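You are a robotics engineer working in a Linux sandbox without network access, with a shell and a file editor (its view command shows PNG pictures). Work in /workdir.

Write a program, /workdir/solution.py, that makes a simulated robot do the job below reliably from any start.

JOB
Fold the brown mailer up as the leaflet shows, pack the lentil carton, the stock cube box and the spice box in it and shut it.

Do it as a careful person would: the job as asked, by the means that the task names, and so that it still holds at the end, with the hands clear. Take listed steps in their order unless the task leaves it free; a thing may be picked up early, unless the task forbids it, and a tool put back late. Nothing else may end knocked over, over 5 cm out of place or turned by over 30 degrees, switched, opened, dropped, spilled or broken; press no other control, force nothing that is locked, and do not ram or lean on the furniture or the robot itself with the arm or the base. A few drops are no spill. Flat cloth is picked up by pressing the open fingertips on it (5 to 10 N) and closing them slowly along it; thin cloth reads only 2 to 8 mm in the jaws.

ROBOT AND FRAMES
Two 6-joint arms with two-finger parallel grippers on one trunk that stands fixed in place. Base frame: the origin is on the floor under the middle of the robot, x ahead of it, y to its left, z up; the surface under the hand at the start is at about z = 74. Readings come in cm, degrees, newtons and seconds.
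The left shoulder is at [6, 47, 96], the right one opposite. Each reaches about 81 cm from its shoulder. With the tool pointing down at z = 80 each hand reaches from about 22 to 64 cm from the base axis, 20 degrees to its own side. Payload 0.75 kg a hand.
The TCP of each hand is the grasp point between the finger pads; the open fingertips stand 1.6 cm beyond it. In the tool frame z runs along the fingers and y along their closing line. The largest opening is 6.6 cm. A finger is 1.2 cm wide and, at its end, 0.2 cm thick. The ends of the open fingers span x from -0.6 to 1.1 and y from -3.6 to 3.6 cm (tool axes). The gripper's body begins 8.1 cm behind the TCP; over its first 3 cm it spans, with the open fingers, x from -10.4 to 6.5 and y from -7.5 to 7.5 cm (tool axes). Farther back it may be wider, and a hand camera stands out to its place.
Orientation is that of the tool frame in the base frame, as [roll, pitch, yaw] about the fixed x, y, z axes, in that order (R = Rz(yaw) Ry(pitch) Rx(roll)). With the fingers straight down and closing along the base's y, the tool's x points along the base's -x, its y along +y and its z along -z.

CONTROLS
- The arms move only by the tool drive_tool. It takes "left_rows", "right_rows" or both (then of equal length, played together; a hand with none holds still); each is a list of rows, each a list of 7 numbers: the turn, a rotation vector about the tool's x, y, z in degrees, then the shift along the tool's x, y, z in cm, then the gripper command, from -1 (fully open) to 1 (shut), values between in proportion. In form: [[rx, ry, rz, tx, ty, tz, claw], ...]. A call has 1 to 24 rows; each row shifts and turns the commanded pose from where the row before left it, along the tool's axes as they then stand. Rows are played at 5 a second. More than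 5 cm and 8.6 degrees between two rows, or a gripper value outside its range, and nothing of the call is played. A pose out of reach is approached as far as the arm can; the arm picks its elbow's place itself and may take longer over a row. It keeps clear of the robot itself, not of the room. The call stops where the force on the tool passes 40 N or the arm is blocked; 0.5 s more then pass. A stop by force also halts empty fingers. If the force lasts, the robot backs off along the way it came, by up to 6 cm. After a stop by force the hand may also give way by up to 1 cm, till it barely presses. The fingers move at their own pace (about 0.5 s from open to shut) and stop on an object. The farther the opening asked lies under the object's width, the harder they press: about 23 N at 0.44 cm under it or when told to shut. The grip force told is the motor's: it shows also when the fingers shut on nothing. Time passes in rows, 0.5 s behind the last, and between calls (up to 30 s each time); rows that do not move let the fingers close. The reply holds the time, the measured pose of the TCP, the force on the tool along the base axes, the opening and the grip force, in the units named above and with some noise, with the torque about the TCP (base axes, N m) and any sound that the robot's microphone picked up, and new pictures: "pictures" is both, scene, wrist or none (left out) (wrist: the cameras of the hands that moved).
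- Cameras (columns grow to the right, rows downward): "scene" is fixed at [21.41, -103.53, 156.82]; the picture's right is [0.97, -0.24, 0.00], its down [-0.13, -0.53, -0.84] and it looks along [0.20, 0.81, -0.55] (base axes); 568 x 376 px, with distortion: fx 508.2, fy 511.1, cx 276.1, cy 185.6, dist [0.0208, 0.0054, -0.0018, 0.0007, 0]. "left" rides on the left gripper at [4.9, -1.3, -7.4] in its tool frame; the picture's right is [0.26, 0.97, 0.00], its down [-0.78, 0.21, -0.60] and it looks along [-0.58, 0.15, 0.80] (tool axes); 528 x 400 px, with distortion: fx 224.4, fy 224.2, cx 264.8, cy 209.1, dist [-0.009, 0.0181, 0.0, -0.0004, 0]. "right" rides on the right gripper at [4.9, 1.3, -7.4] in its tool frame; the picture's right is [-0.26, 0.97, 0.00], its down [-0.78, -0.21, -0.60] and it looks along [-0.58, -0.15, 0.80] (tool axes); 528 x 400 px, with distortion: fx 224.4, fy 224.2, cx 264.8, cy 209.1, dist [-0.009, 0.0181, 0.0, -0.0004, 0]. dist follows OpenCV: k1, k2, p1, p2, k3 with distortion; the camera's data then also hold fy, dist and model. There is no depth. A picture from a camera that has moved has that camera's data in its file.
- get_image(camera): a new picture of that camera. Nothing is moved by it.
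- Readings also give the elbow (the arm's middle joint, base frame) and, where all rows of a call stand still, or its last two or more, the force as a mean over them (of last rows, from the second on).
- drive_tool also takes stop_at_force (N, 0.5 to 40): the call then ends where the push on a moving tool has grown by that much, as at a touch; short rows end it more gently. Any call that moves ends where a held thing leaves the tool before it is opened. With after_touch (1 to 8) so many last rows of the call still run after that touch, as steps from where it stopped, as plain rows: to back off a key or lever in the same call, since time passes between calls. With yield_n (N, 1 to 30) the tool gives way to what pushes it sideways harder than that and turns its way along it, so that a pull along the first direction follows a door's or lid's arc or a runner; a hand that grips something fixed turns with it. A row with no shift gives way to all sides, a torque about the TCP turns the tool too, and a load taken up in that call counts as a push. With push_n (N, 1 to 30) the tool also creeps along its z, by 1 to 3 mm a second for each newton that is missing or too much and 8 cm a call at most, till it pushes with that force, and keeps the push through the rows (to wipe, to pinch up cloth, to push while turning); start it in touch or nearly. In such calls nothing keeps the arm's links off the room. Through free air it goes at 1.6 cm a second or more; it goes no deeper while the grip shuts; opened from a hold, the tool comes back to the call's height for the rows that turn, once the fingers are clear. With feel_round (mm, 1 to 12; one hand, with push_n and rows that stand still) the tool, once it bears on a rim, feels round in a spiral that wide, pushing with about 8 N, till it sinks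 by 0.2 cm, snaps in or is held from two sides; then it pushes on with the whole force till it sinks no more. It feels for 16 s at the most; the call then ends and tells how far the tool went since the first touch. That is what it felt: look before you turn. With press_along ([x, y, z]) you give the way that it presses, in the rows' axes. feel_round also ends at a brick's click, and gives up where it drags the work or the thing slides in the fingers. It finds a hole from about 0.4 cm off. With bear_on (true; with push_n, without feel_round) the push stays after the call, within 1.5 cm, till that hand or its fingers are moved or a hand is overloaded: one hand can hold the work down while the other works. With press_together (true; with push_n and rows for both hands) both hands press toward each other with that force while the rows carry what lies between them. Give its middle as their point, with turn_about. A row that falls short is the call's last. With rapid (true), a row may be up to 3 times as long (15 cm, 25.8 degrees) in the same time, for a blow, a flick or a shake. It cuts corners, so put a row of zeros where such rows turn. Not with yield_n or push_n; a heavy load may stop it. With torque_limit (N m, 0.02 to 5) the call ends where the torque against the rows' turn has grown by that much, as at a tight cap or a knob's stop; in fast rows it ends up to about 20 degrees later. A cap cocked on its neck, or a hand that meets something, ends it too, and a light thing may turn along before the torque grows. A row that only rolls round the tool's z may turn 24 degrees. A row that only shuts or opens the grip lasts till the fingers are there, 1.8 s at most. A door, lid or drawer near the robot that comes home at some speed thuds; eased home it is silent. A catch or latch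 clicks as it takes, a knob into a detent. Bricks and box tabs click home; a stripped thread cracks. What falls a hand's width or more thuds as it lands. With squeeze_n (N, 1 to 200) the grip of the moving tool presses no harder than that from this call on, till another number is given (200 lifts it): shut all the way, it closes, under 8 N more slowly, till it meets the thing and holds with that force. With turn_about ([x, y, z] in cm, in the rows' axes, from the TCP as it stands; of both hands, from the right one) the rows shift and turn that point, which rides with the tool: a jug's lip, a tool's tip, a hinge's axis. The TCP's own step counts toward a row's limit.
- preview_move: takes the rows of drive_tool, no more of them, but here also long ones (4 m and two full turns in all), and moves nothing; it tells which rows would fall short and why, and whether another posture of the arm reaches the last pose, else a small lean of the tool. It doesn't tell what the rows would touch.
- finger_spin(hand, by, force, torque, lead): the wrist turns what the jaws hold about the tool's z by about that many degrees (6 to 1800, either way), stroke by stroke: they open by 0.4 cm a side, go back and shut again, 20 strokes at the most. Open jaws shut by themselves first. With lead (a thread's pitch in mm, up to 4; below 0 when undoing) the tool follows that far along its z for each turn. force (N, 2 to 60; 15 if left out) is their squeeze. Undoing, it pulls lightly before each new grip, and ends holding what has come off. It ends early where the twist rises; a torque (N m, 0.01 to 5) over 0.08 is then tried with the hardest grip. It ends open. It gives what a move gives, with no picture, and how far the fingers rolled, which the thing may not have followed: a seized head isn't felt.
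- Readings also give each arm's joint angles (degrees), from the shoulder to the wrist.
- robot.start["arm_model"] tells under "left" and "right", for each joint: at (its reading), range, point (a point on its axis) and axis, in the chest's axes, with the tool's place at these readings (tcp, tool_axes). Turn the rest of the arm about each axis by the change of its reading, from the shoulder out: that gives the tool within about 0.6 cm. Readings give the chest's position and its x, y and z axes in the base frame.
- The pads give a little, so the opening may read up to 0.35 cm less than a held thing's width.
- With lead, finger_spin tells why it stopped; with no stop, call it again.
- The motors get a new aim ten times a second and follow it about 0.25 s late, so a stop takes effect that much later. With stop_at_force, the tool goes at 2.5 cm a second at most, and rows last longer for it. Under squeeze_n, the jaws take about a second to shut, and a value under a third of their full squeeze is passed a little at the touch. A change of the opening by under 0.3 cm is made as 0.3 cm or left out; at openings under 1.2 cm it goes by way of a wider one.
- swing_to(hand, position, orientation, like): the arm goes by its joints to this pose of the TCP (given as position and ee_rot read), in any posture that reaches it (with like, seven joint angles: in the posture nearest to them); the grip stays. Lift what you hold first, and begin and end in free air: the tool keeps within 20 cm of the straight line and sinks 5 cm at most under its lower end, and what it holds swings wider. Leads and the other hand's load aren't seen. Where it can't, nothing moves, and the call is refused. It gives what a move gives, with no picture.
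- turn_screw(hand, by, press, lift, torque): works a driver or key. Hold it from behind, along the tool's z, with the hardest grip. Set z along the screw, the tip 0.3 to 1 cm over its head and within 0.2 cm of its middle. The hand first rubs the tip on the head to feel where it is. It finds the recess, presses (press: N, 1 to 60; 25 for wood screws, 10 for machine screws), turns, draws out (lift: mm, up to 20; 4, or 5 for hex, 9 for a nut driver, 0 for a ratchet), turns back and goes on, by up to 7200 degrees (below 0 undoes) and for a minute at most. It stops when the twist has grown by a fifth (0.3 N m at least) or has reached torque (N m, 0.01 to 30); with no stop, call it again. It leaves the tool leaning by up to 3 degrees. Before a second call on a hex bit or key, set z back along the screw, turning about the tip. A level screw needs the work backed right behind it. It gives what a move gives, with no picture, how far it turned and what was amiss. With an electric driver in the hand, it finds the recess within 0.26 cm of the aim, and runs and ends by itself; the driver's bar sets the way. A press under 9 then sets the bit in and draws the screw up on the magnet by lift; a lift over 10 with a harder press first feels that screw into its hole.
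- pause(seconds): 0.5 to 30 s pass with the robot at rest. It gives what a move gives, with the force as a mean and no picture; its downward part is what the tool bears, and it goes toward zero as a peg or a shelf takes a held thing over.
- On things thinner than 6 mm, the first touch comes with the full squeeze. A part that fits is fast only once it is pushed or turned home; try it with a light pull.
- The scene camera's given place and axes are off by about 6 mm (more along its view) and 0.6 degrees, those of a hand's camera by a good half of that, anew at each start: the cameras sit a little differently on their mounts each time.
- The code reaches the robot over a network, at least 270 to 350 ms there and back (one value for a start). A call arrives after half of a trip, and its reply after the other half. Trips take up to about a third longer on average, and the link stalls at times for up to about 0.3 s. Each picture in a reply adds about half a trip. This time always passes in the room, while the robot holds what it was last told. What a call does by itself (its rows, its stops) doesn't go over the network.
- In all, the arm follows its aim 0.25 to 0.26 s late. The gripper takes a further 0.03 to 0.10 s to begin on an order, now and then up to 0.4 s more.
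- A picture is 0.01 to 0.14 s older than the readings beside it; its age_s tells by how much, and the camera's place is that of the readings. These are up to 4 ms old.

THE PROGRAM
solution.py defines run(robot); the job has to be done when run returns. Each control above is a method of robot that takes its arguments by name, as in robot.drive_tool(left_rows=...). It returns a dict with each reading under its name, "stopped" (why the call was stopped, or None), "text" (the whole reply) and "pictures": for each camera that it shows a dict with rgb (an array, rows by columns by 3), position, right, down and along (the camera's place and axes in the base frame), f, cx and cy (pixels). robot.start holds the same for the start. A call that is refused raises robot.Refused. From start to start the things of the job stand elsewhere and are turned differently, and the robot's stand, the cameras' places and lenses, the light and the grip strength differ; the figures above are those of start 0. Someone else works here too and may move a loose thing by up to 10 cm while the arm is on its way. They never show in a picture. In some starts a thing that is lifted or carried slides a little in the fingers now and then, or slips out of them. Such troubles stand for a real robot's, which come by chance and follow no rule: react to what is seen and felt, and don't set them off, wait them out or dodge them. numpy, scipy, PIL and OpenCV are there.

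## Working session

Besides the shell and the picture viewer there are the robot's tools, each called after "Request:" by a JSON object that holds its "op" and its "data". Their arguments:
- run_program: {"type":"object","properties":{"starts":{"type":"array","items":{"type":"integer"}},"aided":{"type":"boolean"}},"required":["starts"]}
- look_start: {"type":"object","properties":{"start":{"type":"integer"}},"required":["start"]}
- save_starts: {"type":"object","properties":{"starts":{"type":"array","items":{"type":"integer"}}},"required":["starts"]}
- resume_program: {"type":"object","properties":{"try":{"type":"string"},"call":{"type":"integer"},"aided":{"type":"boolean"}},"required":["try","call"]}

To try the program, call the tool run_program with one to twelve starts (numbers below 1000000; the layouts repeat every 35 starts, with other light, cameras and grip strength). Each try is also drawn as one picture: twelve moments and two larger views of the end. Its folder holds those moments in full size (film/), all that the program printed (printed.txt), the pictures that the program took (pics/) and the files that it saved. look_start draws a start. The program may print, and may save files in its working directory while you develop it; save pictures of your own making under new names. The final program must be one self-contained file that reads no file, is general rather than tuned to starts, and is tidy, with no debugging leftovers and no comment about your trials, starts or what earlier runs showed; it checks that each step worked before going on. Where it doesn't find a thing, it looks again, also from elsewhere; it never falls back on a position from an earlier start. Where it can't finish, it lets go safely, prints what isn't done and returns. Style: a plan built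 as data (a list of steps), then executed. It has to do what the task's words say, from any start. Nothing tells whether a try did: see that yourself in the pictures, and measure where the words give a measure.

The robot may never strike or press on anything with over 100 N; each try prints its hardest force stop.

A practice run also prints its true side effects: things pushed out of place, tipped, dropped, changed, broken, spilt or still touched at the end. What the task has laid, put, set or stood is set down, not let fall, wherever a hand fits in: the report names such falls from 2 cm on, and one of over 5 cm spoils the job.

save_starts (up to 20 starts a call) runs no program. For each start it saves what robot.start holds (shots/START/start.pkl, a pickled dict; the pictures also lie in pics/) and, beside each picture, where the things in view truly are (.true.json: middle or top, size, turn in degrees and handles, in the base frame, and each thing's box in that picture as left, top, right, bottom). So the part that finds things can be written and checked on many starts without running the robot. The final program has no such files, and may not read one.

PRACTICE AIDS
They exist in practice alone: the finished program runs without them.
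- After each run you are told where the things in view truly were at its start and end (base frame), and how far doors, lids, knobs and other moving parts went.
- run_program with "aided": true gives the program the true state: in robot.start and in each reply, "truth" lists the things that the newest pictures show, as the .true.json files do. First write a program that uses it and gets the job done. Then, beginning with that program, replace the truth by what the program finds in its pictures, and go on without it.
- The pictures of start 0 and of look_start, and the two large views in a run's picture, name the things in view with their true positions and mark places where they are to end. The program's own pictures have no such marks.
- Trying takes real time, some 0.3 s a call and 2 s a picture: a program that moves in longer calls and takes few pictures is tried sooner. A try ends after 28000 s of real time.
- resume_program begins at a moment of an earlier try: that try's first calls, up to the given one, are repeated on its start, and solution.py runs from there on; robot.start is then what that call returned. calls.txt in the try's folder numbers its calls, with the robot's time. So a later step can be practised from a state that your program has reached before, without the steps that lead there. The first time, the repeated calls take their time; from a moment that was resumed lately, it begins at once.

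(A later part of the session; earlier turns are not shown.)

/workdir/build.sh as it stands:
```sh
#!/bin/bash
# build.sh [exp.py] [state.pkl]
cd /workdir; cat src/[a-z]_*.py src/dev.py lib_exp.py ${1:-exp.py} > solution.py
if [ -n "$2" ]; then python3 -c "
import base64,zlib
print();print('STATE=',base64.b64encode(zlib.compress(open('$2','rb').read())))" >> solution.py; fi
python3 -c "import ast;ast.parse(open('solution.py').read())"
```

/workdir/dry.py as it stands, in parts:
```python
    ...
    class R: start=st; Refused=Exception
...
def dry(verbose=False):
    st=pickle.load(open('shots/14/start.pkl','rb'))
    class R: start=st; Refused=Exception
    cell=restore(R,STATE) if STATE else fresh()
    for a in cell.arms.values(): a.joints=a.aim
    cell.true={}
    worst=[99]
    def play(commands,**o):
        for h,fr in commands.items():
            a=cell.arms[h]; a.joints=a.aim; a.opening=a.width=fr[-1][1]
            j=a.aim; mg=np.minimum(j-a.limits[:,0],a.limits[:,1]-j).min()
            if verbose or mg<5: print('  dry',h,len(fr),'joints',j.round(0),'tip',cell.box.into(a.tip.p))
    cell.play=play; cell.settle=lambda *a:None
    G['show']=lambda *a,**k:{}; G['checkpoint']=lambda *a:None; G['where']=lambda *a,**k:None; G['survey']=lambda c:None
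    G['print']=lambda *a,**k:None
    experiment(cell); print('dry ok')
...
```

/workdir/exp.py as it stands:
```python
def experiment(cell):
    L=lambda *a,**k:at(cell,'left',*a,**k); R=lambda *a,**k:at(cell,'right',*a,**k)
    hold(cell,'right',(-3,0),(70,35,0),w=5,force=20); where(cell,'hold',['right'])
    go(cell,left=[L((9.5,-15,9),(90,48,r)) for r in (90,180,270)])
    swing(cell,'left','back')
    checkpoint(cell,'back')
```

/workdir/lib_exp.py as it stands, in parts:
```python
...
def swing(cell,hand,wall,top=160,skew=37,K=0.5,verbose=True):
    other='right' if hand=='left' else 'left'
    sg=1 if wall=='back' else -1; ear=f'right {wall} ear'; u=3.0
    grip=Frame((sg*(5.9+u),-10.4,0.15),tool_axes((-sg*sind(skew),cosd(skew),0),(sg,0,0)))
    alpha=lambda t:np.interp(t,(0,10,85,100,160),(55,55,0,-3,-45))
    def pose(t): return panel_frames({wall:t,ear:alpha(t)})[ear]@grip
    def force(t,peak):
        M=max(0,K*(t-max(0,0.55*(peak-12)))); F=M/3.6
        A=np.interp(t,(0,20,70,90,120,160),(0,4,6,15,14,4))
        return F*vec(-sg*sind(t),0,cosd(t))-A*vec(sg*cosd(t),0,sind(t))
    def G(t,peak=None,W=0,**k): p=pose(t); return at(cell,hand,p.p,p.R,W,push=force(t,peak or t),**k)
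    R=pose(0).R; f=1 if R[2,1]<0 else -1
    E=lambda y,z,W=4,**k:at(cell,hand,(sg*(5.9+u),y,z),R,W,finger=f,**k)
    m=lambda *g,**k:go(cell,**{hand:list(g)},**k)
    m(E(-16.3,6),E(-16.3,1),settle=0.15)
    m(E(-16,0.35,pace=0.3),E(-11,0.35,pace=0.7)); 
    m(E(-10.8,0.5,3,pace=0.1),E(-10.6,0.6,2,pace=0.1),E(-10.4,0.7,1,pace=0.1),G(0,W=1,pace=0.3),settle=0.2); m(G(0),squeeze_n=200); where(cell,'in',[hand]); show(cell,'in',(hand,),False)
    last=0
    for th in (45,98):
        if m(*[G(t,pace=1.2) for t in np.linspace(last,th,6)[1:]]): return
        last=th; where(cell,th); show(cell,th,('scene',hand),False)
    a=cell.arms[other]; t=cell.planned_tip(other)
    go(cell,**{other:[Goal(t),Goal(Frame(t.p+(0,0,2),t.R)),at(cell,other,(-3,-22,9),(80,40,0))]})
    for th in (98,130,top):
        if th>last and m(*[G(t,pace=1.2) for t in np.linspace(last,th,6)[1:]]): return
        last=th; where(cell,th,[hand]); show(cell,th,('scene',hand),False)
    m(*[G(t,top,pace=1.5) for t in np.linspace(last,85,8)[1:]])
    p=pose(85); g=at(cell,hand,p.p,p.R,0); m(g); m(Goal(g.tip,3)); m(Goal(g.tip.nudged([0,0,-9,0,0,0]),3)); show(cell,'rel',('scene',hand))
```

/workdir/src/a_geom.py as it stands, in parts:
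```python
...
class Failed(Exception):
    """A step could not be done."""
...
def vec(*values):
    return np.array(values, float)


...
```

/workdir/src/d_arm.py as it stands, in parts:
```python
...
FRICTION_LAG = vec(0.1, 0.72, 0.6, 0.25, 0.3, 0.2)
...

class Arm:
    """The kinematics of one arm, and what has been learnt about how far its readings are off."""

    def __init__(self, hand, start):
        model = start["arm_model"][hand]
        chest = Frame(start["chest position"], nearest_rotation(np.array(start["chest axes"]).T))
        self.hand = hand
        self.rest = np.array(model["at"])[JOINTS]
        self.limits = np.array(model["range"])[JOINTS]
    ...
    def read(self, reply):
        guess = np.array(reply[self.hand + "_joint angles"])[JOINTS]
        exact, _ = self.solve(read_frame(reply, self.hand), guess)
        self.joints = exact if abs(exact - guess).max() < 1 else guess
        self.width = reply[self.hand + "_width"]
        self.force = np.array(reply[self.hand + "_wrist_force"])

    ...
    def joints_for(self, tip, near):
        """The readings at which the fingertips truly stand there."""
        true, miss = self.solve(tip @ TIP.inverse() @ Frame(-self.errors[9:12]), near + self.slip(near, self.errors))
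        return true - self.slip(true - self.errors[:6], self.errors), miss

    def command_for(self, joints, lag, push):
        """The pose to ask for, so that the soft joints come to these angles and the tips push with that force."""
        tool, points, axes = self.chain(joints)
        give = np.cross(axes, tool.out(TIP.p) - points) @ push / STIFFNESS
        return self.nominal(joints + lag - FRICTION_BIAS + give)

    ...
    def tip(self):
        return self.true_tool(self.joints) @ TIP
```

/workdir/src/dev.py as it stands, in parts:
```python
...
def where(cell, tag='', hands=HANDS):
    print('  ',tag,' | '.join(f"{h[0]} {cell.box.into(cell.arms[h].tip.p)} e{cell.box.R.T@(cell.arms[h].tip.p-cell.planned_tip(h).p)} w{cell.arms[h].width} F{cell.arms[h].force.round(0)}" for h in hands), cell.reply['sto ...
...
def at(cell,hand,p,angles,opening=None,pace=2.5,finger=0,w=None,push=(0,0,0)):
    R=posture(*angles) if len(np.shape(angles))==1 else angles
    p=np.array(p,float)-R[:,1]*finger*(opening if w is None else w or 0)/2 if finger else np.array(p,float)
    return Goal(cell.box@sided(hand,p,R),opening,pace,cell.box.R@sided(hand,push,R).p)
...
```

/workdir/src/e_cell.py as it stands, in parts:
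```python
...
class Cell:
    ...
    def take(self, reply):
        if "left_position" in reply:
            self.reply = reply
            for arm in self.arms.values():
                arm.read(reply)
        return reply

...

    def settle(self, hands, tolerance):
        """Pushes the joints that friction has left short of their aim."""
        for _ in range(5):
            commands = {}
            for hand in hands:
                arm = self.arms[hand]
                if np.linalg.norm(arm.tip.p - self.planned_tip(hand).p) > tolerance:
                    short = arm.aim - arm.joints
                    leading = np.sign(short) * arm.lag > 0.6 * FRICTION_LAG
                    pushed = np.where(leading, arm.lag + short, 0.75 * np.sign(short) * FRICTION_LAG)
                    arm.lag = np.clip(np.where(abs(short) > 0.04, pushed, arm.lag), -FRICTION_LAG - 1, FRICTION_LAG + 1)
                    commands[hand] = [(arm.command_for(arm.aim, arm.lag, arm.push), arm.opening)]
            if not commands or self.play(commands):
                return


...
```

```bash
cd /workdir && python3 - <<'E'
s=open('src/e_cell.py').read()
s=s.replace('''    def settle(self, hands, tolerance):''','''    def swing(self, hand, tip, wrist=1):
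        """Goes there by the joints, with the wrist bent the usual way (1) or the other way (-1)."""
        arm = self.arms[hand]
        for roll in (0, -120, 120):
            joints, miss = arm.joints_for(tip, vec(35, 30, 110, 30 if wrist > 0 else -90, 45 * wrist, roll))
            if miss < 0.1 and joints[4] * wrist > 0:
                break
        else:
            raise Failed(f"the {hand} hand cannot reach {np.round(tip.p, 1)}")
        lag = np.clip(8 * (joints - arm.joints), -FRICTION_LAG, FRICTION_LAG)
        command = arm.command_for(joints, lag, np.zeros(3))
        self.take(self.robot.swing_to(hand=hand, position=command.p.tolist(), orientation=roll_pitch_yaw(command.R),
                                      like=np.insert(joints, 2, 0).tolist()))
        arm.command, arm.aim, arm.lag, arm.push = command, joints, lag, np.zeros(3)

    def settle(self, hands, tolerance):''')
open('src/e_cell.py','w').write(s)
s=open('src/d_arm.py').read()
s=s.replace('''class Arm:''','''def roll_pitch_yaw(R):
    return np.degrees([np.arctan2(R[2, 1], R[2, 2]), -np.arcsin(R[2, 0]), np.arctan2(R[1, 0], R[0, 0])]).tolist()


class Arm:''')
open('src/d_arm.py','w').write(s)
s=open('lib_exp.py').read()
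s=s.replace("skew=37","skew=28").replace("(sg,0,0)))","(-sg,0,0)))").replace("(55,55,0,-3,-45)","(50,50,0,-3,-42)")
s=s.replace("    m(E(-16.3,6),E(-16.3,1),settle=0.15)","""    m(at(cell,hand,(0,-26,16),(60,0,0))); 
    cell.swing(hand,at(cell,hand,(sg*6,-22,14),R).tip,-1); where(cell,'swung',[hand]); print(cell.arms[hand].joints-cell.arms[hand].aim)
    m(E(-16.3,6),E(-16.3,1)); where(cell,'pre',[hand]); m(E(-16.3,1),settle=0.15)""")
open('lib_exp.py','w').write(s)
s=open('dry.py').read()
s=s.replace("    cell.play=play;","    R.swing_to=lambda **k:{}\n    cell.play=play;")
open('dry.py','w').write(s)
E
sed -i '/for r in (90,180,270)/d' exp.py;  ./build.sh exp.py runs/017_start14/state_ear.pkl; python3 dry.py v 2>&1 | grep "dry\|ok\|Fail" | tail -16
```

```text
  dry left 9 joints [ 41.  -3. 123.   3.  63.  -8.] tip [-0. 26. 16.]
  dry left 7 joints [  19.   43.   97. -122.  -61.  164.] tip [ 8.9 14.8  2.3]
  dry left 1 joints [  19.   43.   97. -122.  -61.  164.] tip [ 8.9 14.8  2.3]
  dry left 11 joints [  25.   48.   89. -121.  -61.  170.] tip [8.9 9.5 1.6]
  dry left 10 joints [  24.   48.   89. -121.  -60.  168.] tip [ 8.9 10.1  0.8]
  dry left 1 joints [  24.   48.   89. -121.  -60.  168.] tip [ 8.9 10.1  0.8]
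  dry left 10 joints [ 28.  36. 118. -75. -39.  85.] tip [ 7.7 10.3  2.6]
  dry left 14 joints [ 30.  37. 128. -52. -50.   5.] tip [ 5.5 10.4  3.1]
  dry right 18 joints [  23.   15.  127.   66.   44. -121.] tip [ -3. -22.   9.]
  dry left 10 joints [ 34.  33. 129. -50. -40. -30.] tip [ 4.2 10.3  2.7]
  dry left 10 joints [ 46.  29. 131. -18. -23. -80.] tip [ 3.3 10.2  1.7]
  dry left 14 joints [ 27.  38. 124. -61. -50.  24.] tip [ 6.2 10.4  3.1]
  dry left 5 joints [ 27.  38. 124. -61. -50.  24.] tip [ 6.2 10.4  3.1]
  dry left 1 joints [ 27.  38. 124. -61. -50.  24.] tip [ 6.2 10.4  3.1]
  dry left 4 joints [ 14.  27. 134. -75. -54.  26.] tip [ 6.5 18.3  7.3]
dry ok
```

Request:
{"op": "resume_program", "data": {"try": "017_start14", "call": 69, "aided": true}}

```text
start 14: the program ran to its end; ended at 168 s after 39 calls; force stops 1, the hardest at 40 N; side effects: none; picture: runs/018_start14/film.png
truly, at the start (base frame, cm): brown mailer middle [30.8, -5.0, 74.1], turned -89.0 degrees; lentil carton middle [47.6, 31.2, 74.9], turned -108.0 degrees; brown mailer inside top [31.2, -5.0, 74.3], turned -89.0 degrees; stock cube box middle [53.2, 22.5, 74.9], turned -101.0 degrees; spice box middle [52.0, -25.6, 74.9], turned -78.0 degrees; brown mailer left inner wall middle [30.5, 14.2, 74.1], turned to 0.0 degrees (shut 90.0, open 0.0); brown mailer left wall top middle [30.5, 11.0, 74.1], turned to 0.0 degrees (shut 90.0, open 0.0); brown mailer back wall middle [39.6, -4.8, 74.1], turned to -0.0 degrees (shut 90.0, open 0.0); brown mailer right outer wall middle [31.1, -17.7, 74.1], turned to -0.0 degrees (shut 90.0, open 0.0); brown mailer left outer wall middle [30.6, 7.8, 74.1], turned to -0.0 degrees (shut 90.0, open 0.0); brown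 mailer right back ear middle [39.7, -16.9, 74.1], turned to 0.0 degrees (shut 90.0, open 0.0); brown mailer left back ear middle [39.3, 7.3, 74.1], turned to 0.0 degrees (shut 90.0, open 0.0); brown mailer right wall top middle [31.1, -21.0, 74.1], turned to 0.0 degrees (shut 90.0, open 0.0); brown mailer front wall middle [22.1, -5.1, 74.1], turned to 0.0 degrees (shut 90.0, open 0.0); brown mailer right front ear middle [22.4, -17.2, 74.1], turned to -0.0 degrees (shut 90.0, open 0.0); brown mailer left front ear middle [21.9, 7.0, 74.1], turned to -0.0 degrees (shut 90.0, open 0.0)
truly, at the end (base frame, cm): brown mailer middle [33.5, 0.1, 74.1], turned -76.0 degrees; brown mailer inside top [33.9, 0.2, 74.3], turned -76.0 degrees; stock cube box middle [53.2, 22.5, 74.9], turned -101.0 degrees; spice box middle [52.0, -25.6, 74.9], turned -78.0 degrees; brown mailer left back ear middle [36.9, 13.4, 76.8], turned to -2.8 degrees (shut 90.0, open 0.0); brown mailer left lid wing middle [38.9, 12.5, 85.6], turned to 0.4 degrees (shut 90.0, open 0.0); brown mailer left inner wall middle [28.9, 18.7, 74.3], turned to 0.1 degrees (shut 90.0, open 0.0); brown mailer left wall top middle [29.6, 15.6, 74.2], turned to 1.1 degrees (shut 90.0, open 0.0); brown mailer right inner wall middle [38.1, -18.6, 74.2], turned to -0.1 degrees (shut 90.0, open 0.0); brown mailer left outer wall middle [30.4, 12.4, 74.2], turned to 0.7 degrees (shut 90.0, open 0.0); brown mailer right wall top middle [37.3, -15.5, 74.2], turned to 0.2 degrees (shut 90.0, open 0.0); brown mailer right outer wall middle [36.5, -12.3, 74.2], turned to 0.1 degrees (shut 90.0, open 0.0); brown mailer right front ear middle [27.9, -13.8, 74.2], turned to 0.1 degrees (shut 90.0, open 0.0); brown mailer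 right lid wing middle [44.1, -8.5, 85.6], turned to -0.4 degrees (shut 90.0, open 0.0); brown mailer right back ear middle [42.9, -10.1, 76.8], turned to -6.8 degrees (shut 90.0, open 0.0); brown mailer left front ear middle [22.2, 9.7, 74.2], turned to 1.3 degrees (shut 90.0, open 0.0)
truly, parts that move: brown mailer left inner wall turns from 90 (shut) to 0 (open) degrees: 0 at the start, 0 to 0.1 on the way, 0.1 at the end; brown mailer left wall top turns from 90 (shut) to 0 (open) degrees: 0 at the start, 0 to 1.6 on the way, 1.1 at the end; brown mailer back wall turns from 90 (shut) to 0 (open) degrees: -0 at the start, -0.1 to 145.3 on the way, 78.7 at the end; brown mailer right outer wall turns from 90 (shut) to 0 (open) degrees: -0 at the start, -0.1 to 0.2 on the way, 0.1 at the end; brown mailer left outer wall turns from 90 (shut) to 0 (open) degrees: -0 at the start, -0 to 2.4 on the way, 0.7 at the end; brown mailer right back ear turns from 90 (shut) to 0 (open) degrees: 0 at the start, -18.8 to 0.3 on the way, -6.8 at the end; brown mailer left back ear turns from 90 (shut) to 0 (open) degrees: 0 at the start, -34 to 46.9 on the way, -2.8 at the end; brown mailer right wall top turns from 90 (shut) to 0 (open) degrees: 0 at the start, 0 to 0.4 on the way, 0.2 at the end
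   hold r [-2.7  0.2  0.6] e[0.3 0.2 0.1] w5.02 F[-2. -6. 21.] 
   swung l [ 5.8 22.2 13.5] e[-0.2  0.2 -0.5] w6.56 F[-7.  1.  1.] 
[ 0.   0.5  0.4 -0.4  0.2  0.1]
   pre l [ 8.6 15.1  1.7] e[-0.3  0.4 -0.6] w3.94 F[-9.  4.  7.] 
   STOP stopped in row 7 (left hand): the force on the tool passed its limit at 40 N (the readings are from after the stop); the commanded pose is now the measured one
   STOP stopped in row 10 (left hand): the held thing left the tool; the commanded pose is now the measured one
   in l [9.  9.7 1.8] e[ 0.1 -0.4  0.9] w0.19 F[-8.  5. 15.] 
[in] [33.1, 0.7, 74.2] 7.6 Lbe=47
   45 l [ 6.7 10.1  2.5] e[-1.  -0.2 -0. ] w0.22 F[ 7. -2. -5.] | r [-2.7  0.3  0.7] e[0.3 0.3 0.2] w4.99 F[ 0. -1.  1.] 
[45] [31.9, 0.3, 74.2] 7.4 B=39 Lbe=29
   98 l [ 4.1 10.4  2.4] e[-1.4 -0.  -0.8] w0.19 F[ 3. -3.  4.] | r [-2.9  0.4  0.7] e[0.1 0.4 0.2] w4.99 F[-1.  0.  0.] 
[98] [30.9, -0.1, 74.2] 9.1 B=95 lid=-3 Lbe=-2
   98 l [ 4.1 10.4  2.4] e[-1.5  0.  -0.8] w0.19 F[ 3. -2.  5.] 
[98] [31.6, -0.3, 74.3] 12.7 t1 B=96 Lbe=-6
   130 l [ 3.9 10.6  2.4] e[-0.4  0.3 -0.3] w0.19 F[ 1. -4.  6.] 
[130] [31.1, 0.3, 74.1] 8.4 B=129 Lfe=1 Lbe=-21
   160 l [ 3.7 10.5  2.4] e[0.4 0.3 0.7] w0.38 F[-2.  2. 15.] 
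[160] [31.0, 0.4, 74.2] 8.0 t1 B=145 Lfe=1 Lbe=-34 Rbe=-19
[rel] [33.5, 0.1, 74.1] 13.9 Lbe=-3 Lt=1 Rbe=-7
== checkpoint back: call 108
```

```bash
cd /workdir && ls && wc -l src/*.py lib_exp.py exp.py dry.py && cat src/a_geom.py src/b_model.py
```

```text
T0.npy
T1.npy
build.sh
dry.py
exp.py
fing.py
lay.py
lib0.py
lib_exp.py
mont.py
mv0.py
outline.py
outline2.py
pics
rgb1.npy
runs
shots
solution.py
src
start0
t1.py
t2.py
t3.py
v
view.py
  105 src/a_geom.py
   99 src/b_model.py
  171 src/c_cam.py
  100 src/d_arm.py
   72 src/dev.py
  152 src/e_cell.py
  115 src/f_find.py
   58 lib_exp.py
    5 exp.py
   53 dry.py
  930 total
"""Fold a roll-end mailer, pack three small boxes in it and shut it, with two soft arms.

Lengths are in cm and angles in degrees.  The mailer's frame has its origin on the table under the
middle of the floor panel, x toward the lid, y to the left and z up.
"""
import cv2
import numpy as np
from scipy.ndimage import map_coordinates

TABLE = 74.0
HANDS = ("left", "right")
SIDE = {"left": 1, "right": -1}


class Failed(Exception):
    """A step could not be done."""


# ---------------------------------------------------------------- geometry

def vec(*values):
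    return np.array(values, float)


def unit(v):
    v = np.asarray(v, float)
    return v / np.linalg.norm(v, axis=-1, keepdims=True)


def sind(angle):
    return np.sin(np.radians(angle))


def cosd(angle):
    return np.cos(np.radians(angle))


def turn(rotvec):
    """The rotation matrix of a rotation vector in degrees."""
    return cv2.Rodrigues(np.radians(np.asarray(rotvec, float)))[0]


def rotvec(matrix):
    return np.degrees(cv2.Rodrigues(np.ascontiguousarray(matrix))[0].ravel())


def rot_x(angle):
    return turn([angle, 0, 0])


def rot_y(angle):
    return turn([0, angle, 0])


def rot_z(angle):
    return turn([0, 0, angle])


def nearest_rotation(matrix):
    u, _, vt = np.linalg.svd(np.asarray(matrix, float))
    return u @ vt


class Frame:
    """A place with three axes."""

    def __init__(self, p=(0, 0, 0), R=None):
        self.p = np.asarray(p, float)
        self.R = np.eye(3) if R is None else R

    def __matmul__(self, other):
        return Frame(self.p + self.R @ other.p, self.R @ other.R)

    def inverse(self):
        return Frame(-self.R.T @ self.p, self.R.T)

    def out(self, points):
        """Points of this frame, in the frame it is given in."""
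        return np.asarray(points, float) @ self.R.T + self.p

    def into(self, points):
        return (np.asarray(points, float) - self.p) @ self.R

    def nudged(self, six):
        """Shifted by the first three numbers and turned by the last three, in its own axes."""
        return self @ Frame(six[:3], turn(six[3:]))

    def toward(self, other, share):
        return Frame(self.p + share * (other.p - self.p), self.R @ turn(share * rotvec(self.R.T @ other.R)))


def on_table(x, y, yaw):
    return Frame([x, y, TABLE], rot_z(yaw))


def least_squares(residuals, x, rounds=4):
    """Gauss-Newton steps; returns the solution and its information matrix."""
    x = np.array(x, float)
    for _ in range(rounds):
        r = residuals(x)
        J = np.array([residuals(x + 1e-4 * e) - r for e in np.eye(len(x))]).T / 1e-4
        information = J.T @ J
        x -= np.linalg.solve(information + 1e-9 * np.eye(len(x)), J.T @ r)
    return x, information


# ---------------------------------------------------------------- the mailer

CARD = 0.3


def both_halves(half):
    return half + [(x, -y) for x, y in reversed(half)]


def make_panels():
    """name: (parent, a point of the crease, its axis, outline), all as the blank lies flat."""
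    panels = {
        "floor": (None, None, None, both_halves([(-5.9, 9.82), (5.9, 9.82)])),
        "front": ("floor", (-5.9, 0), (0, 1, 0), both_halves([(-10.65, 0.3), (-11.05, 0.87), (-11.68, 1.05),
                                                             (-11.68, 9.5), (-5.9, 9.5)])),
        "back": ("floor", (5.9, 0), (0, -1, 0), both_halves([(5.9, 9.5), (11.7, 9.5)])),
        "lid": ("back", (11.7, 0), (0, -1, 0), both_halves([(11.7, 8.72), (23.18, 8.72)])),
        "flap": ("lid", (23.18, 0), (0, -1, 0), both_halves([(23.18, 8.25), (26.1, 8.25), (27.06, 8.05),
                                                            (27.72, 7.63), (28.17, 6.97), (28.4, 5.94)])),
    }
    ear = [(6.35, 9.5), (6.35, 14.7), (6.72, 15.03), (9.93, 15.03), (11.3, 12.55), (11.5, 9.5)]
    wing = [(12.1, 8.72), (12.3, 9.64), (12.77, 10.5), (13.76, 11.59), (15.4, 12.78), (16.97, 13.63),
            (20.83, 13.6), (22.55, 8.72)]
    for hand, s in SIDE.items():
        for name, parent, crease, outline in (
                ("front ear", "front", 9.5, [(-x, y) for x, y in ear]),
                ("back ear", "back", 9.5, ear),
                ("outer", "floor", 9.82, [(-6.02, 9.82), (-6.02, 15.63), (6.02, 15.63), (6.02, 9.82)]),
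                ("top", hand + " outer", 15.63, [(-5.68, 15.63), (-5.68, 16.32), (5.68, 16.32), (5.68, 15.63)]),
                ("inner", hand + " top", 16.32, [(-5.66, 16.32), (-5.33, 21.97), (5.33, 21.97), (5.66, 16.32)]),
                ("wing", "lid", 8.72, wing)):
            panels[f"{hand} {name}"] = (parent, (0, s * crease), (s, 0, 0), [(x, s * y) for x, y in outline])
    return panels


PANELS = make_panels()
TABS = [(x, s * 22.1) for x in (-3.1, 3.1) for s in (1, -1)]


def panel_frames(angles):
    """For each panel, the frame that takes its points from the flat blank to where they are now."""
    frames = {}
    for name, (parent, point, axis, _) in PANELS.items():
        if parent is None:
            frames[name] = Frame()
        else:
            R = turn(angles.get(name, 0.0) * np.array(axis))
            pivot = vec(*point, CARD / 2)
            frames[name] = frames[parent] @ Frame(pivot - R @ pivot, R)
    return frames


def outline_raster(outline, scale=20):
    raster = np.zeros((50 * scale, 50 * scale), np.uint8)
    cv2.fillPoly(raster, [np.round((np.array(outline) + (15, 25)) * scale * 16).astype(np.int32)], 1, shift=4)
    return raster > 0


RASTERS = {name: outline_raster(panel[3]) for name, panel in PANELS.items()}


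def in_panel(name, points):
    """Which points of the flat blank lie in this panel."""
    index = np.clip(np.round((points[..., :2] + (15, 25)) * 20), 0, 999).astype(int)
    return RASTERS[name][index[..., 1], index[..., 0]]


def panel_edges(name, step=0.45):
    """Points along a panel's outline, with the outward direction at each."""
    outline = np.c_[PANELS[name][3], np.full(len(PANELS[name][3]), CARD / 2)]
    points, outward = [], []
    for a, b in zip(outline, np.roll(outline, -1, axis=0)):
        count = max(1, int(np.linalg.norm(b - a) / step))
        normal = unit(np.cross(b - a, [0, 0, 1]))
        if in_panel(name, (a + b) / 2 + 0.15 * normal):
            normal = -normal
        for share in (np.arange(count) + 0.5) / count:
            point = a + share * (b - a)
            if not any(abs(point[0] - x) < 1.5 and abs(point[1] - y) < 0.3 for x, y in TABS):
                points.append(point)
                outward.append(normal)
    return np.array(points), np.array(outward)


EDGES = {name: panel_edges(name) for name in PANELS}


def first_hit(frames, origin, rays):
    """How far along each ray the first panel lies (inf for none), and that panel's number."""
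    depth = np.full(rays.shape[:-1], np.inf)
    which = np.full(rays.shape[:-1], -1)
    for number, (name, frame) in enumerate(frames.items()):
        start, along = frame.into(origin), rays @ frame.R
        t = (CARD / 2 - start[2]) / np.where(abs(along[..., 2]) < 1e-6, 1e-6, along[..., 2])
        hit = (t > 0) & (t < depth) & in_panel(name, start + t[..., None] * along)
        depth[hit], which[hit] = t[hit], number
    return depth, which
```

```bash
cd /workdir && cat src/d_arm.py src/e_cell.py
```

```text
# ---------------------------------------------------------------- arms

JOINTS = [0, 1, 3, 4, 5, 6]
TIP = Frame([0.4, 0, 1.68])
WIDEST = 6.6
FRICTION_LAG = vec(0.1, 0.72, 0.6, 0.25, 0.3, 0.2)
FRICTION_BIAS = vec(0, 0.2, 0, 0.15, 0.08, 0)
STIFFNESS = vec(110, 670, 575, 200, 95, 26)


def read_frame(reply, hand):
    roll, pitch, yaw = reply[hand + "_ee_rot"]
    return Frame(reply[hand + "_position"], rot_z(yaw) @ rot_y(pitch) @ rot_x(roll))


def roll_pitch_yaw(R):
    return np.degrees([np.arctan2(R[2, 1], R[2, 2]), -np.arcsin(R[2, 0]), np.arctan2(R[1, 0], R[0, 0])]).tolist()


class Arm:
    """The kinematics of one arm, and what has been learnt about how far its readings are off."""

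    def __init__(self, hand, start):
        model = start["arm_model"][hand]
        chest = Frame(start["chest position"], nearest_rotation(np.array(start["chest axes"]).T))
        self.hand = hand
        self.rest = np.array(model["at"])[JOINTS]
        self.limits = np.array(model["range"])[JOINTS]
        self.points = chest.out(np.array(model["point"])[JOINTS])
        self.axes = unit(np.array(model["axis"])[JOINTS] @ chest.R.T)
        self.rest_tool = chest @ Frame(model["tcp"], nearest_rotation(np.array(model["tool_axes"]).T))
        self.errors = np.zeros(12)
        self.joints = self.rest
        self.read(start)
        self.mount = self.nominal(self.joints).inverse() @ given_frame(start["pictures"][hand])
        self.command = read_frame(start, hand)
        self.aim = self.joints.copy()
        self.lag = np.zeros(6)
        self.push = np.zeros(3)
        self.opening = WIDEST

    def read(self, reply):
        guess = np.array(reply[self.hand + "_joint angles"])[JOINTS]
        exact, _ = self.solve(read_frame(reply, self.hand), guess)
        self.joints = exact if abs(exact - guess).max() < 1 else guess
        self.width = reply[self.hand + "_width"]
        self.force = np.array(reply[self.hand + "_wrist_force"])

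    def chain(self, joints):
        frame, points, axes = Frame(), [], []
        for point, axis, angle in zip(self.points, self.axes, joints - self.rest):
            points.append(frame.out(point))
            axes.append(frame.R @ axis)
            R = turn(axis * angle)
            frame = frame @ Frame(point - R @ point, R)
        return frame @ self.rest_tool, np.array(points), np.array(axes)

    def nominal(self, joints):
        return self.chain(joints)[0]

    def solve(self, tool, joints):
        """Joint angles near the given ones that put the tool there, and by how much they miss."""
        for _ in range(60):
            now, points, axes = self.chain(joints)
            miss = np.r_[tool.p - now.p, 20 * np.radians(rotvec(tool.R @ now.R.T))]
            if np.linalg.norm(miss) < 0.003:
                break
            J = np.r_[np.cross(axes, now.p - points).T, 20 * axes.T]
            step = np.degrees(np.linalg.solve(J.T @ J + 0.3 * np.eye(6), J.T @ miss))
            joints = np.clip(joints + step * min(1, 15 / abs(step).max()), *self.limits.T)
        return joints, np.linalg.norm(miss)

    def slip(self, joints, errors):
        """True minus read joint angles: an offset for each, and a sag that grows with the lever of the hand."""
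        tool, points, axes = self.chain(joints)
        lever = np.cross(tool.out([0, 0, -10]) - points, [0, 0, -1])
        sag = np.zeros(6)
        sag[[1, 2, 4]] = errors[6:9] * ((lever * axes).sum(axis=1)[[1, 2, 4]] / (50, 30, 10))
        return errors[:6] + sag

    def true_tool(self, joints, errors=None):
        errors = self.errors if errors is None else errors
        return self.nominal(joints + self.slip(joints, errors)) @ Frame(errors[9:12])

    def joints_for(self, tip, near):
        """The readings at which the fingertips truly stand there."""
        true, miss = self.solve(tip @ TIP.inverse() @ Frame(-self.errors[9:12]), near + self.slip(near, self.errors))
        return true - self.slip(true - self.errors[:6], self.errors), miss

    def command_for(self, joints, lag, push):
        """The pose to ask for, so that the soft joints come to these angles and the tips push with that force."""
        tool, points, axes = self.chain(joints)
        give = np.cross(axes, tool.out(TIP.p) - points) @ push / STIFFNESS
        return self.nominal(joints + lag - FRICTION_BIAS + give)

    @property
    def tip(self):
        return self.true_tool(self.joints) @ TIP


# ---------------------------------------------------------------- moving and looking

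class Goal:
    """Where the fingertips are to be, how far open, how fast they go there (cm a row) and their push (N)."""

    def __init__(self, tip, opening=None, pace=2.5, push=(0, 0, 0)):
        self.tip, self.opening, self.pace, self.push = tip, opening, pace, np.asarray(push, float)


class Cell:
    """The robot, with its estimates of its own errors and of where the mailer is."""

    def __init__(self, robot):
        self.robot = robot
        self.reply = robot.start
        self.arms = {hand: Arm(hand, robot.start) for hand in HANDS}
        self.scene = given_frame(robot.start["pictures"]["scene"])
        self.box = None
        self.angles = {}
        self.views = []

    def take(self, reply):
        if "left_position" in reply:
            self.reply = reply
            for arm in self.arms.values():
                arm.read(reply)
        return reply

    def picture(self, camera, reply=None):
        data = (reply or self.take(self.robot.get_image(camera=camera)))["pictures"][camera]
        if camera == "scene":
            return Picture(data, self.scene)
        arm = self.arms[camera]
        return Picture(data, arm.true_tool(arm.joints) @ arm.mount, camera, arm.joints)

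    def planned_tip(self, hand):
        arm = self.arms[hand]
        return arm.true_tool(arm.aim) @ TIP

    def sample_paths(self, paths):
        """One (tip, opening, push) a row for each hand; the hands pass their n-th goals together."""
        rows = {hand: [] for hand in paths}
        last = {hand: (self.planned_tip(hand), self.arms[hand].opening, self.arms[hand].push) for hand in paths}
        for index in range(max(map(len, paths.values()))):
            goals = {hand: path[min(index, len(path) - 1)] for hand, path in paths.items()}
            count = 1
            for hand, goal in goals.items():
                tip, _, push = last[hand]
                swing = np.linalg.norm(rotvec(tip.R.T @ goal.tip.R)) / min(7.0, 2 + 3 * goal.pace)
                travel = np.linalg.norm(goal.tip.p - tip.p) / goal.pace
                count = max(count, int(np.ceil(max(travel, swing, np.linalg.norm(goal.push - push) / 3) - 1e-6)))
            for hand, goal in goals.items():
                tip, opening, push = last[hand]
                last[hand] = (goal.tip, opening if goal.opening is None else goal.opening, goal.push)
                rows[hand] += [(tip.toward(goal.tip, share), last[hand][1], push + share * (goal.push - push))
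                               for share in np.arange(1, count + 1) / count]
        return rows

    def play(self, commands, **options):
        """Sends the hands through these commanded (frame, opening) pairs; returns why it stopped, if it did."""
        for first in range(0, len(next(iter(commands.values()))), 24):
            rows = {}
            for hand, frames in commands.items():
                arm, rows[hand + "_rows"] = self.arms[hand], []
                for frame, opening in frames[first:first + 24]:
                    step = arm.command.inverse() @ frame
                    spin = rotvec(step.R)
                    share = min(1, 8.5 / max(np.linalg.norm(spin), 1e-9), 4.9 / max(np.linalg.norm(step.p), 1e-9))
                    row = np.r_[share * spin, share * step.p, np.clip(1 - 2 * opening / WIDEST, -1, 1)]
                    rows[hand + "_rows"].append([float(v) for v in row])
                    arm.command, arm.opening = arm.command.nudged(np.r_[row[3:6], row[:3]]), opening
            reply = self.take(self.robot.drive_tool(pictures="none", **rows, **options))
            if reply["stopped"] or "out of reach" in reply["text"]:
                for hand in commands:
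                    arm = self.arms[hand]
                    arm.command, arm.aim = read_frame(reply, hand), arm.joints
                    arm.lag, arm.push = np.zeros(6), np.zeros(3)
                return reply["stopped"] or "out of reach"
        return None

    def move(self, settle=0, **given):
        """Moves through a list of goals for each hand named, leading each joint by its friction."""
        paths = {hand: given.pop(hand) for hand in HANDS if hand in given}
        commands, ends = {}, {}
        for hand, rows in self.sample_paths(paths).items():
            arm, commands[hand] = self.arms[hand], []
            joints, lag = arm.aim, arm.lag
            for tip, opening, push in rows:
                new, miss = arm.joints_for(tip, joints)
                if miss > 0.5:
                    raise Failed(f"the {hand} hand cannot reach {np.round(tip.p, 1)}")
                joints, lag = new, np.clip(lag + 8 * (new - joints), -FRICTION_LAG, FRICTION_LAG)
                commands[hand].append((arm.command_for(joints, lag, push), opening))
            ends[hand] = (joints, lag, push)
        for hand, end in ends.items():
            self.arms[hand].aim, self.arms[hand].lag, self.arms[hand].push = end
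        stopped = self.play(commands, **given)
        if settle and not stopped:
            self.settle(paths, settle)
        return stopped

    def swing(self, hand, tip, wrist=1):
        """Goes there by the joints, with the wrist bent the usual way (1) or the other way (-1)."""
        arm = self.arms[hand]
        for roll in (0, -120, 120):
            joints, miss = arm.joints_for(tip, vec(35, 30, 110, 30 if wrist > 0 else -90, 45 * wrist, roll))
            if miss < 0.1 and joints[4] * wrist > 0:
                break
        else:
            raise Failed(f"the {hand} hand cannot reach {np.round(tip.p, 1)}")
        lag = np.clip(8 * (joints - arm.joints), -FRICTION_LAG, FRICTION_LAG)
        command = arm.command_for(joints, lag, np.zeros(3))
        self.take(self.robot.swing_to(hand=hand, position=command.p.tolist(), orientation=roll_pitch_yaw(command.R),
                                      like=np.insert(joints, 2, 0).tolist()))
        arm.command, arm.aim, arm.lag, arm.push = command, joints, lag, np.zeros(3)

    def settle(self, hands, tolerance):
        """Pushes the joints that friction has left short of their aim."""
        for _ in range(5):
            commands = {}
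            for hand in hands:
                arm = self.arms[hand]
                if np.linalg.norm(arm.tip.p - self.planned_tip(hand).p) > tolerance:
                    short = arm.aim - arm.joints
                    leading = np.sign(short) * arm.lag > 0.6 * FRICTION_LAG
                    pushed = np.where(leading, arm.lag + short, 0.75 * np.sign(short) * FRICTION_LAG)
                    arm.lag = np.clip(np.where(abs(short) > 0.04, pushed, arm.lag), -FRICTION_LAG - 1, FRICTION_LAG + 1)
                    commands[hand] = [(arm.command_for(arm.aim, arm.lag, arm.push), arm.opening)]
            if not commands or self.play(commands):
                return


def tool_axes(pointing, camera_side):
    """The tool's axes with the fingers pointing that way and the hand camera toward that side."""
    z = unit(pointing)
    y = unit(np.cross(z, camera_side))
    return np.array([np.cross(y, z), y, z]).T


def posture(heading, lean=0.0, roll=0.0):
    """Fingers leaning by `lean` toward `heading` with the camera behind them, then rolled about themselves."""
    return rot_z(heading) @ rot_y(-lean) @ np.diag([-1.0, 1, -1]) @ rot_z(roll)


MIRROR = np.diag([1.0, -1, 1])


def sided(hand, p, R):
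    """A pose written for the right hand, or its mirror image for the left."""
    return Frame(p, R) if hand == "right" else Frame(MIRROR @ np.asarray(p, float), MIRROR @ R @ MIRROR)
```

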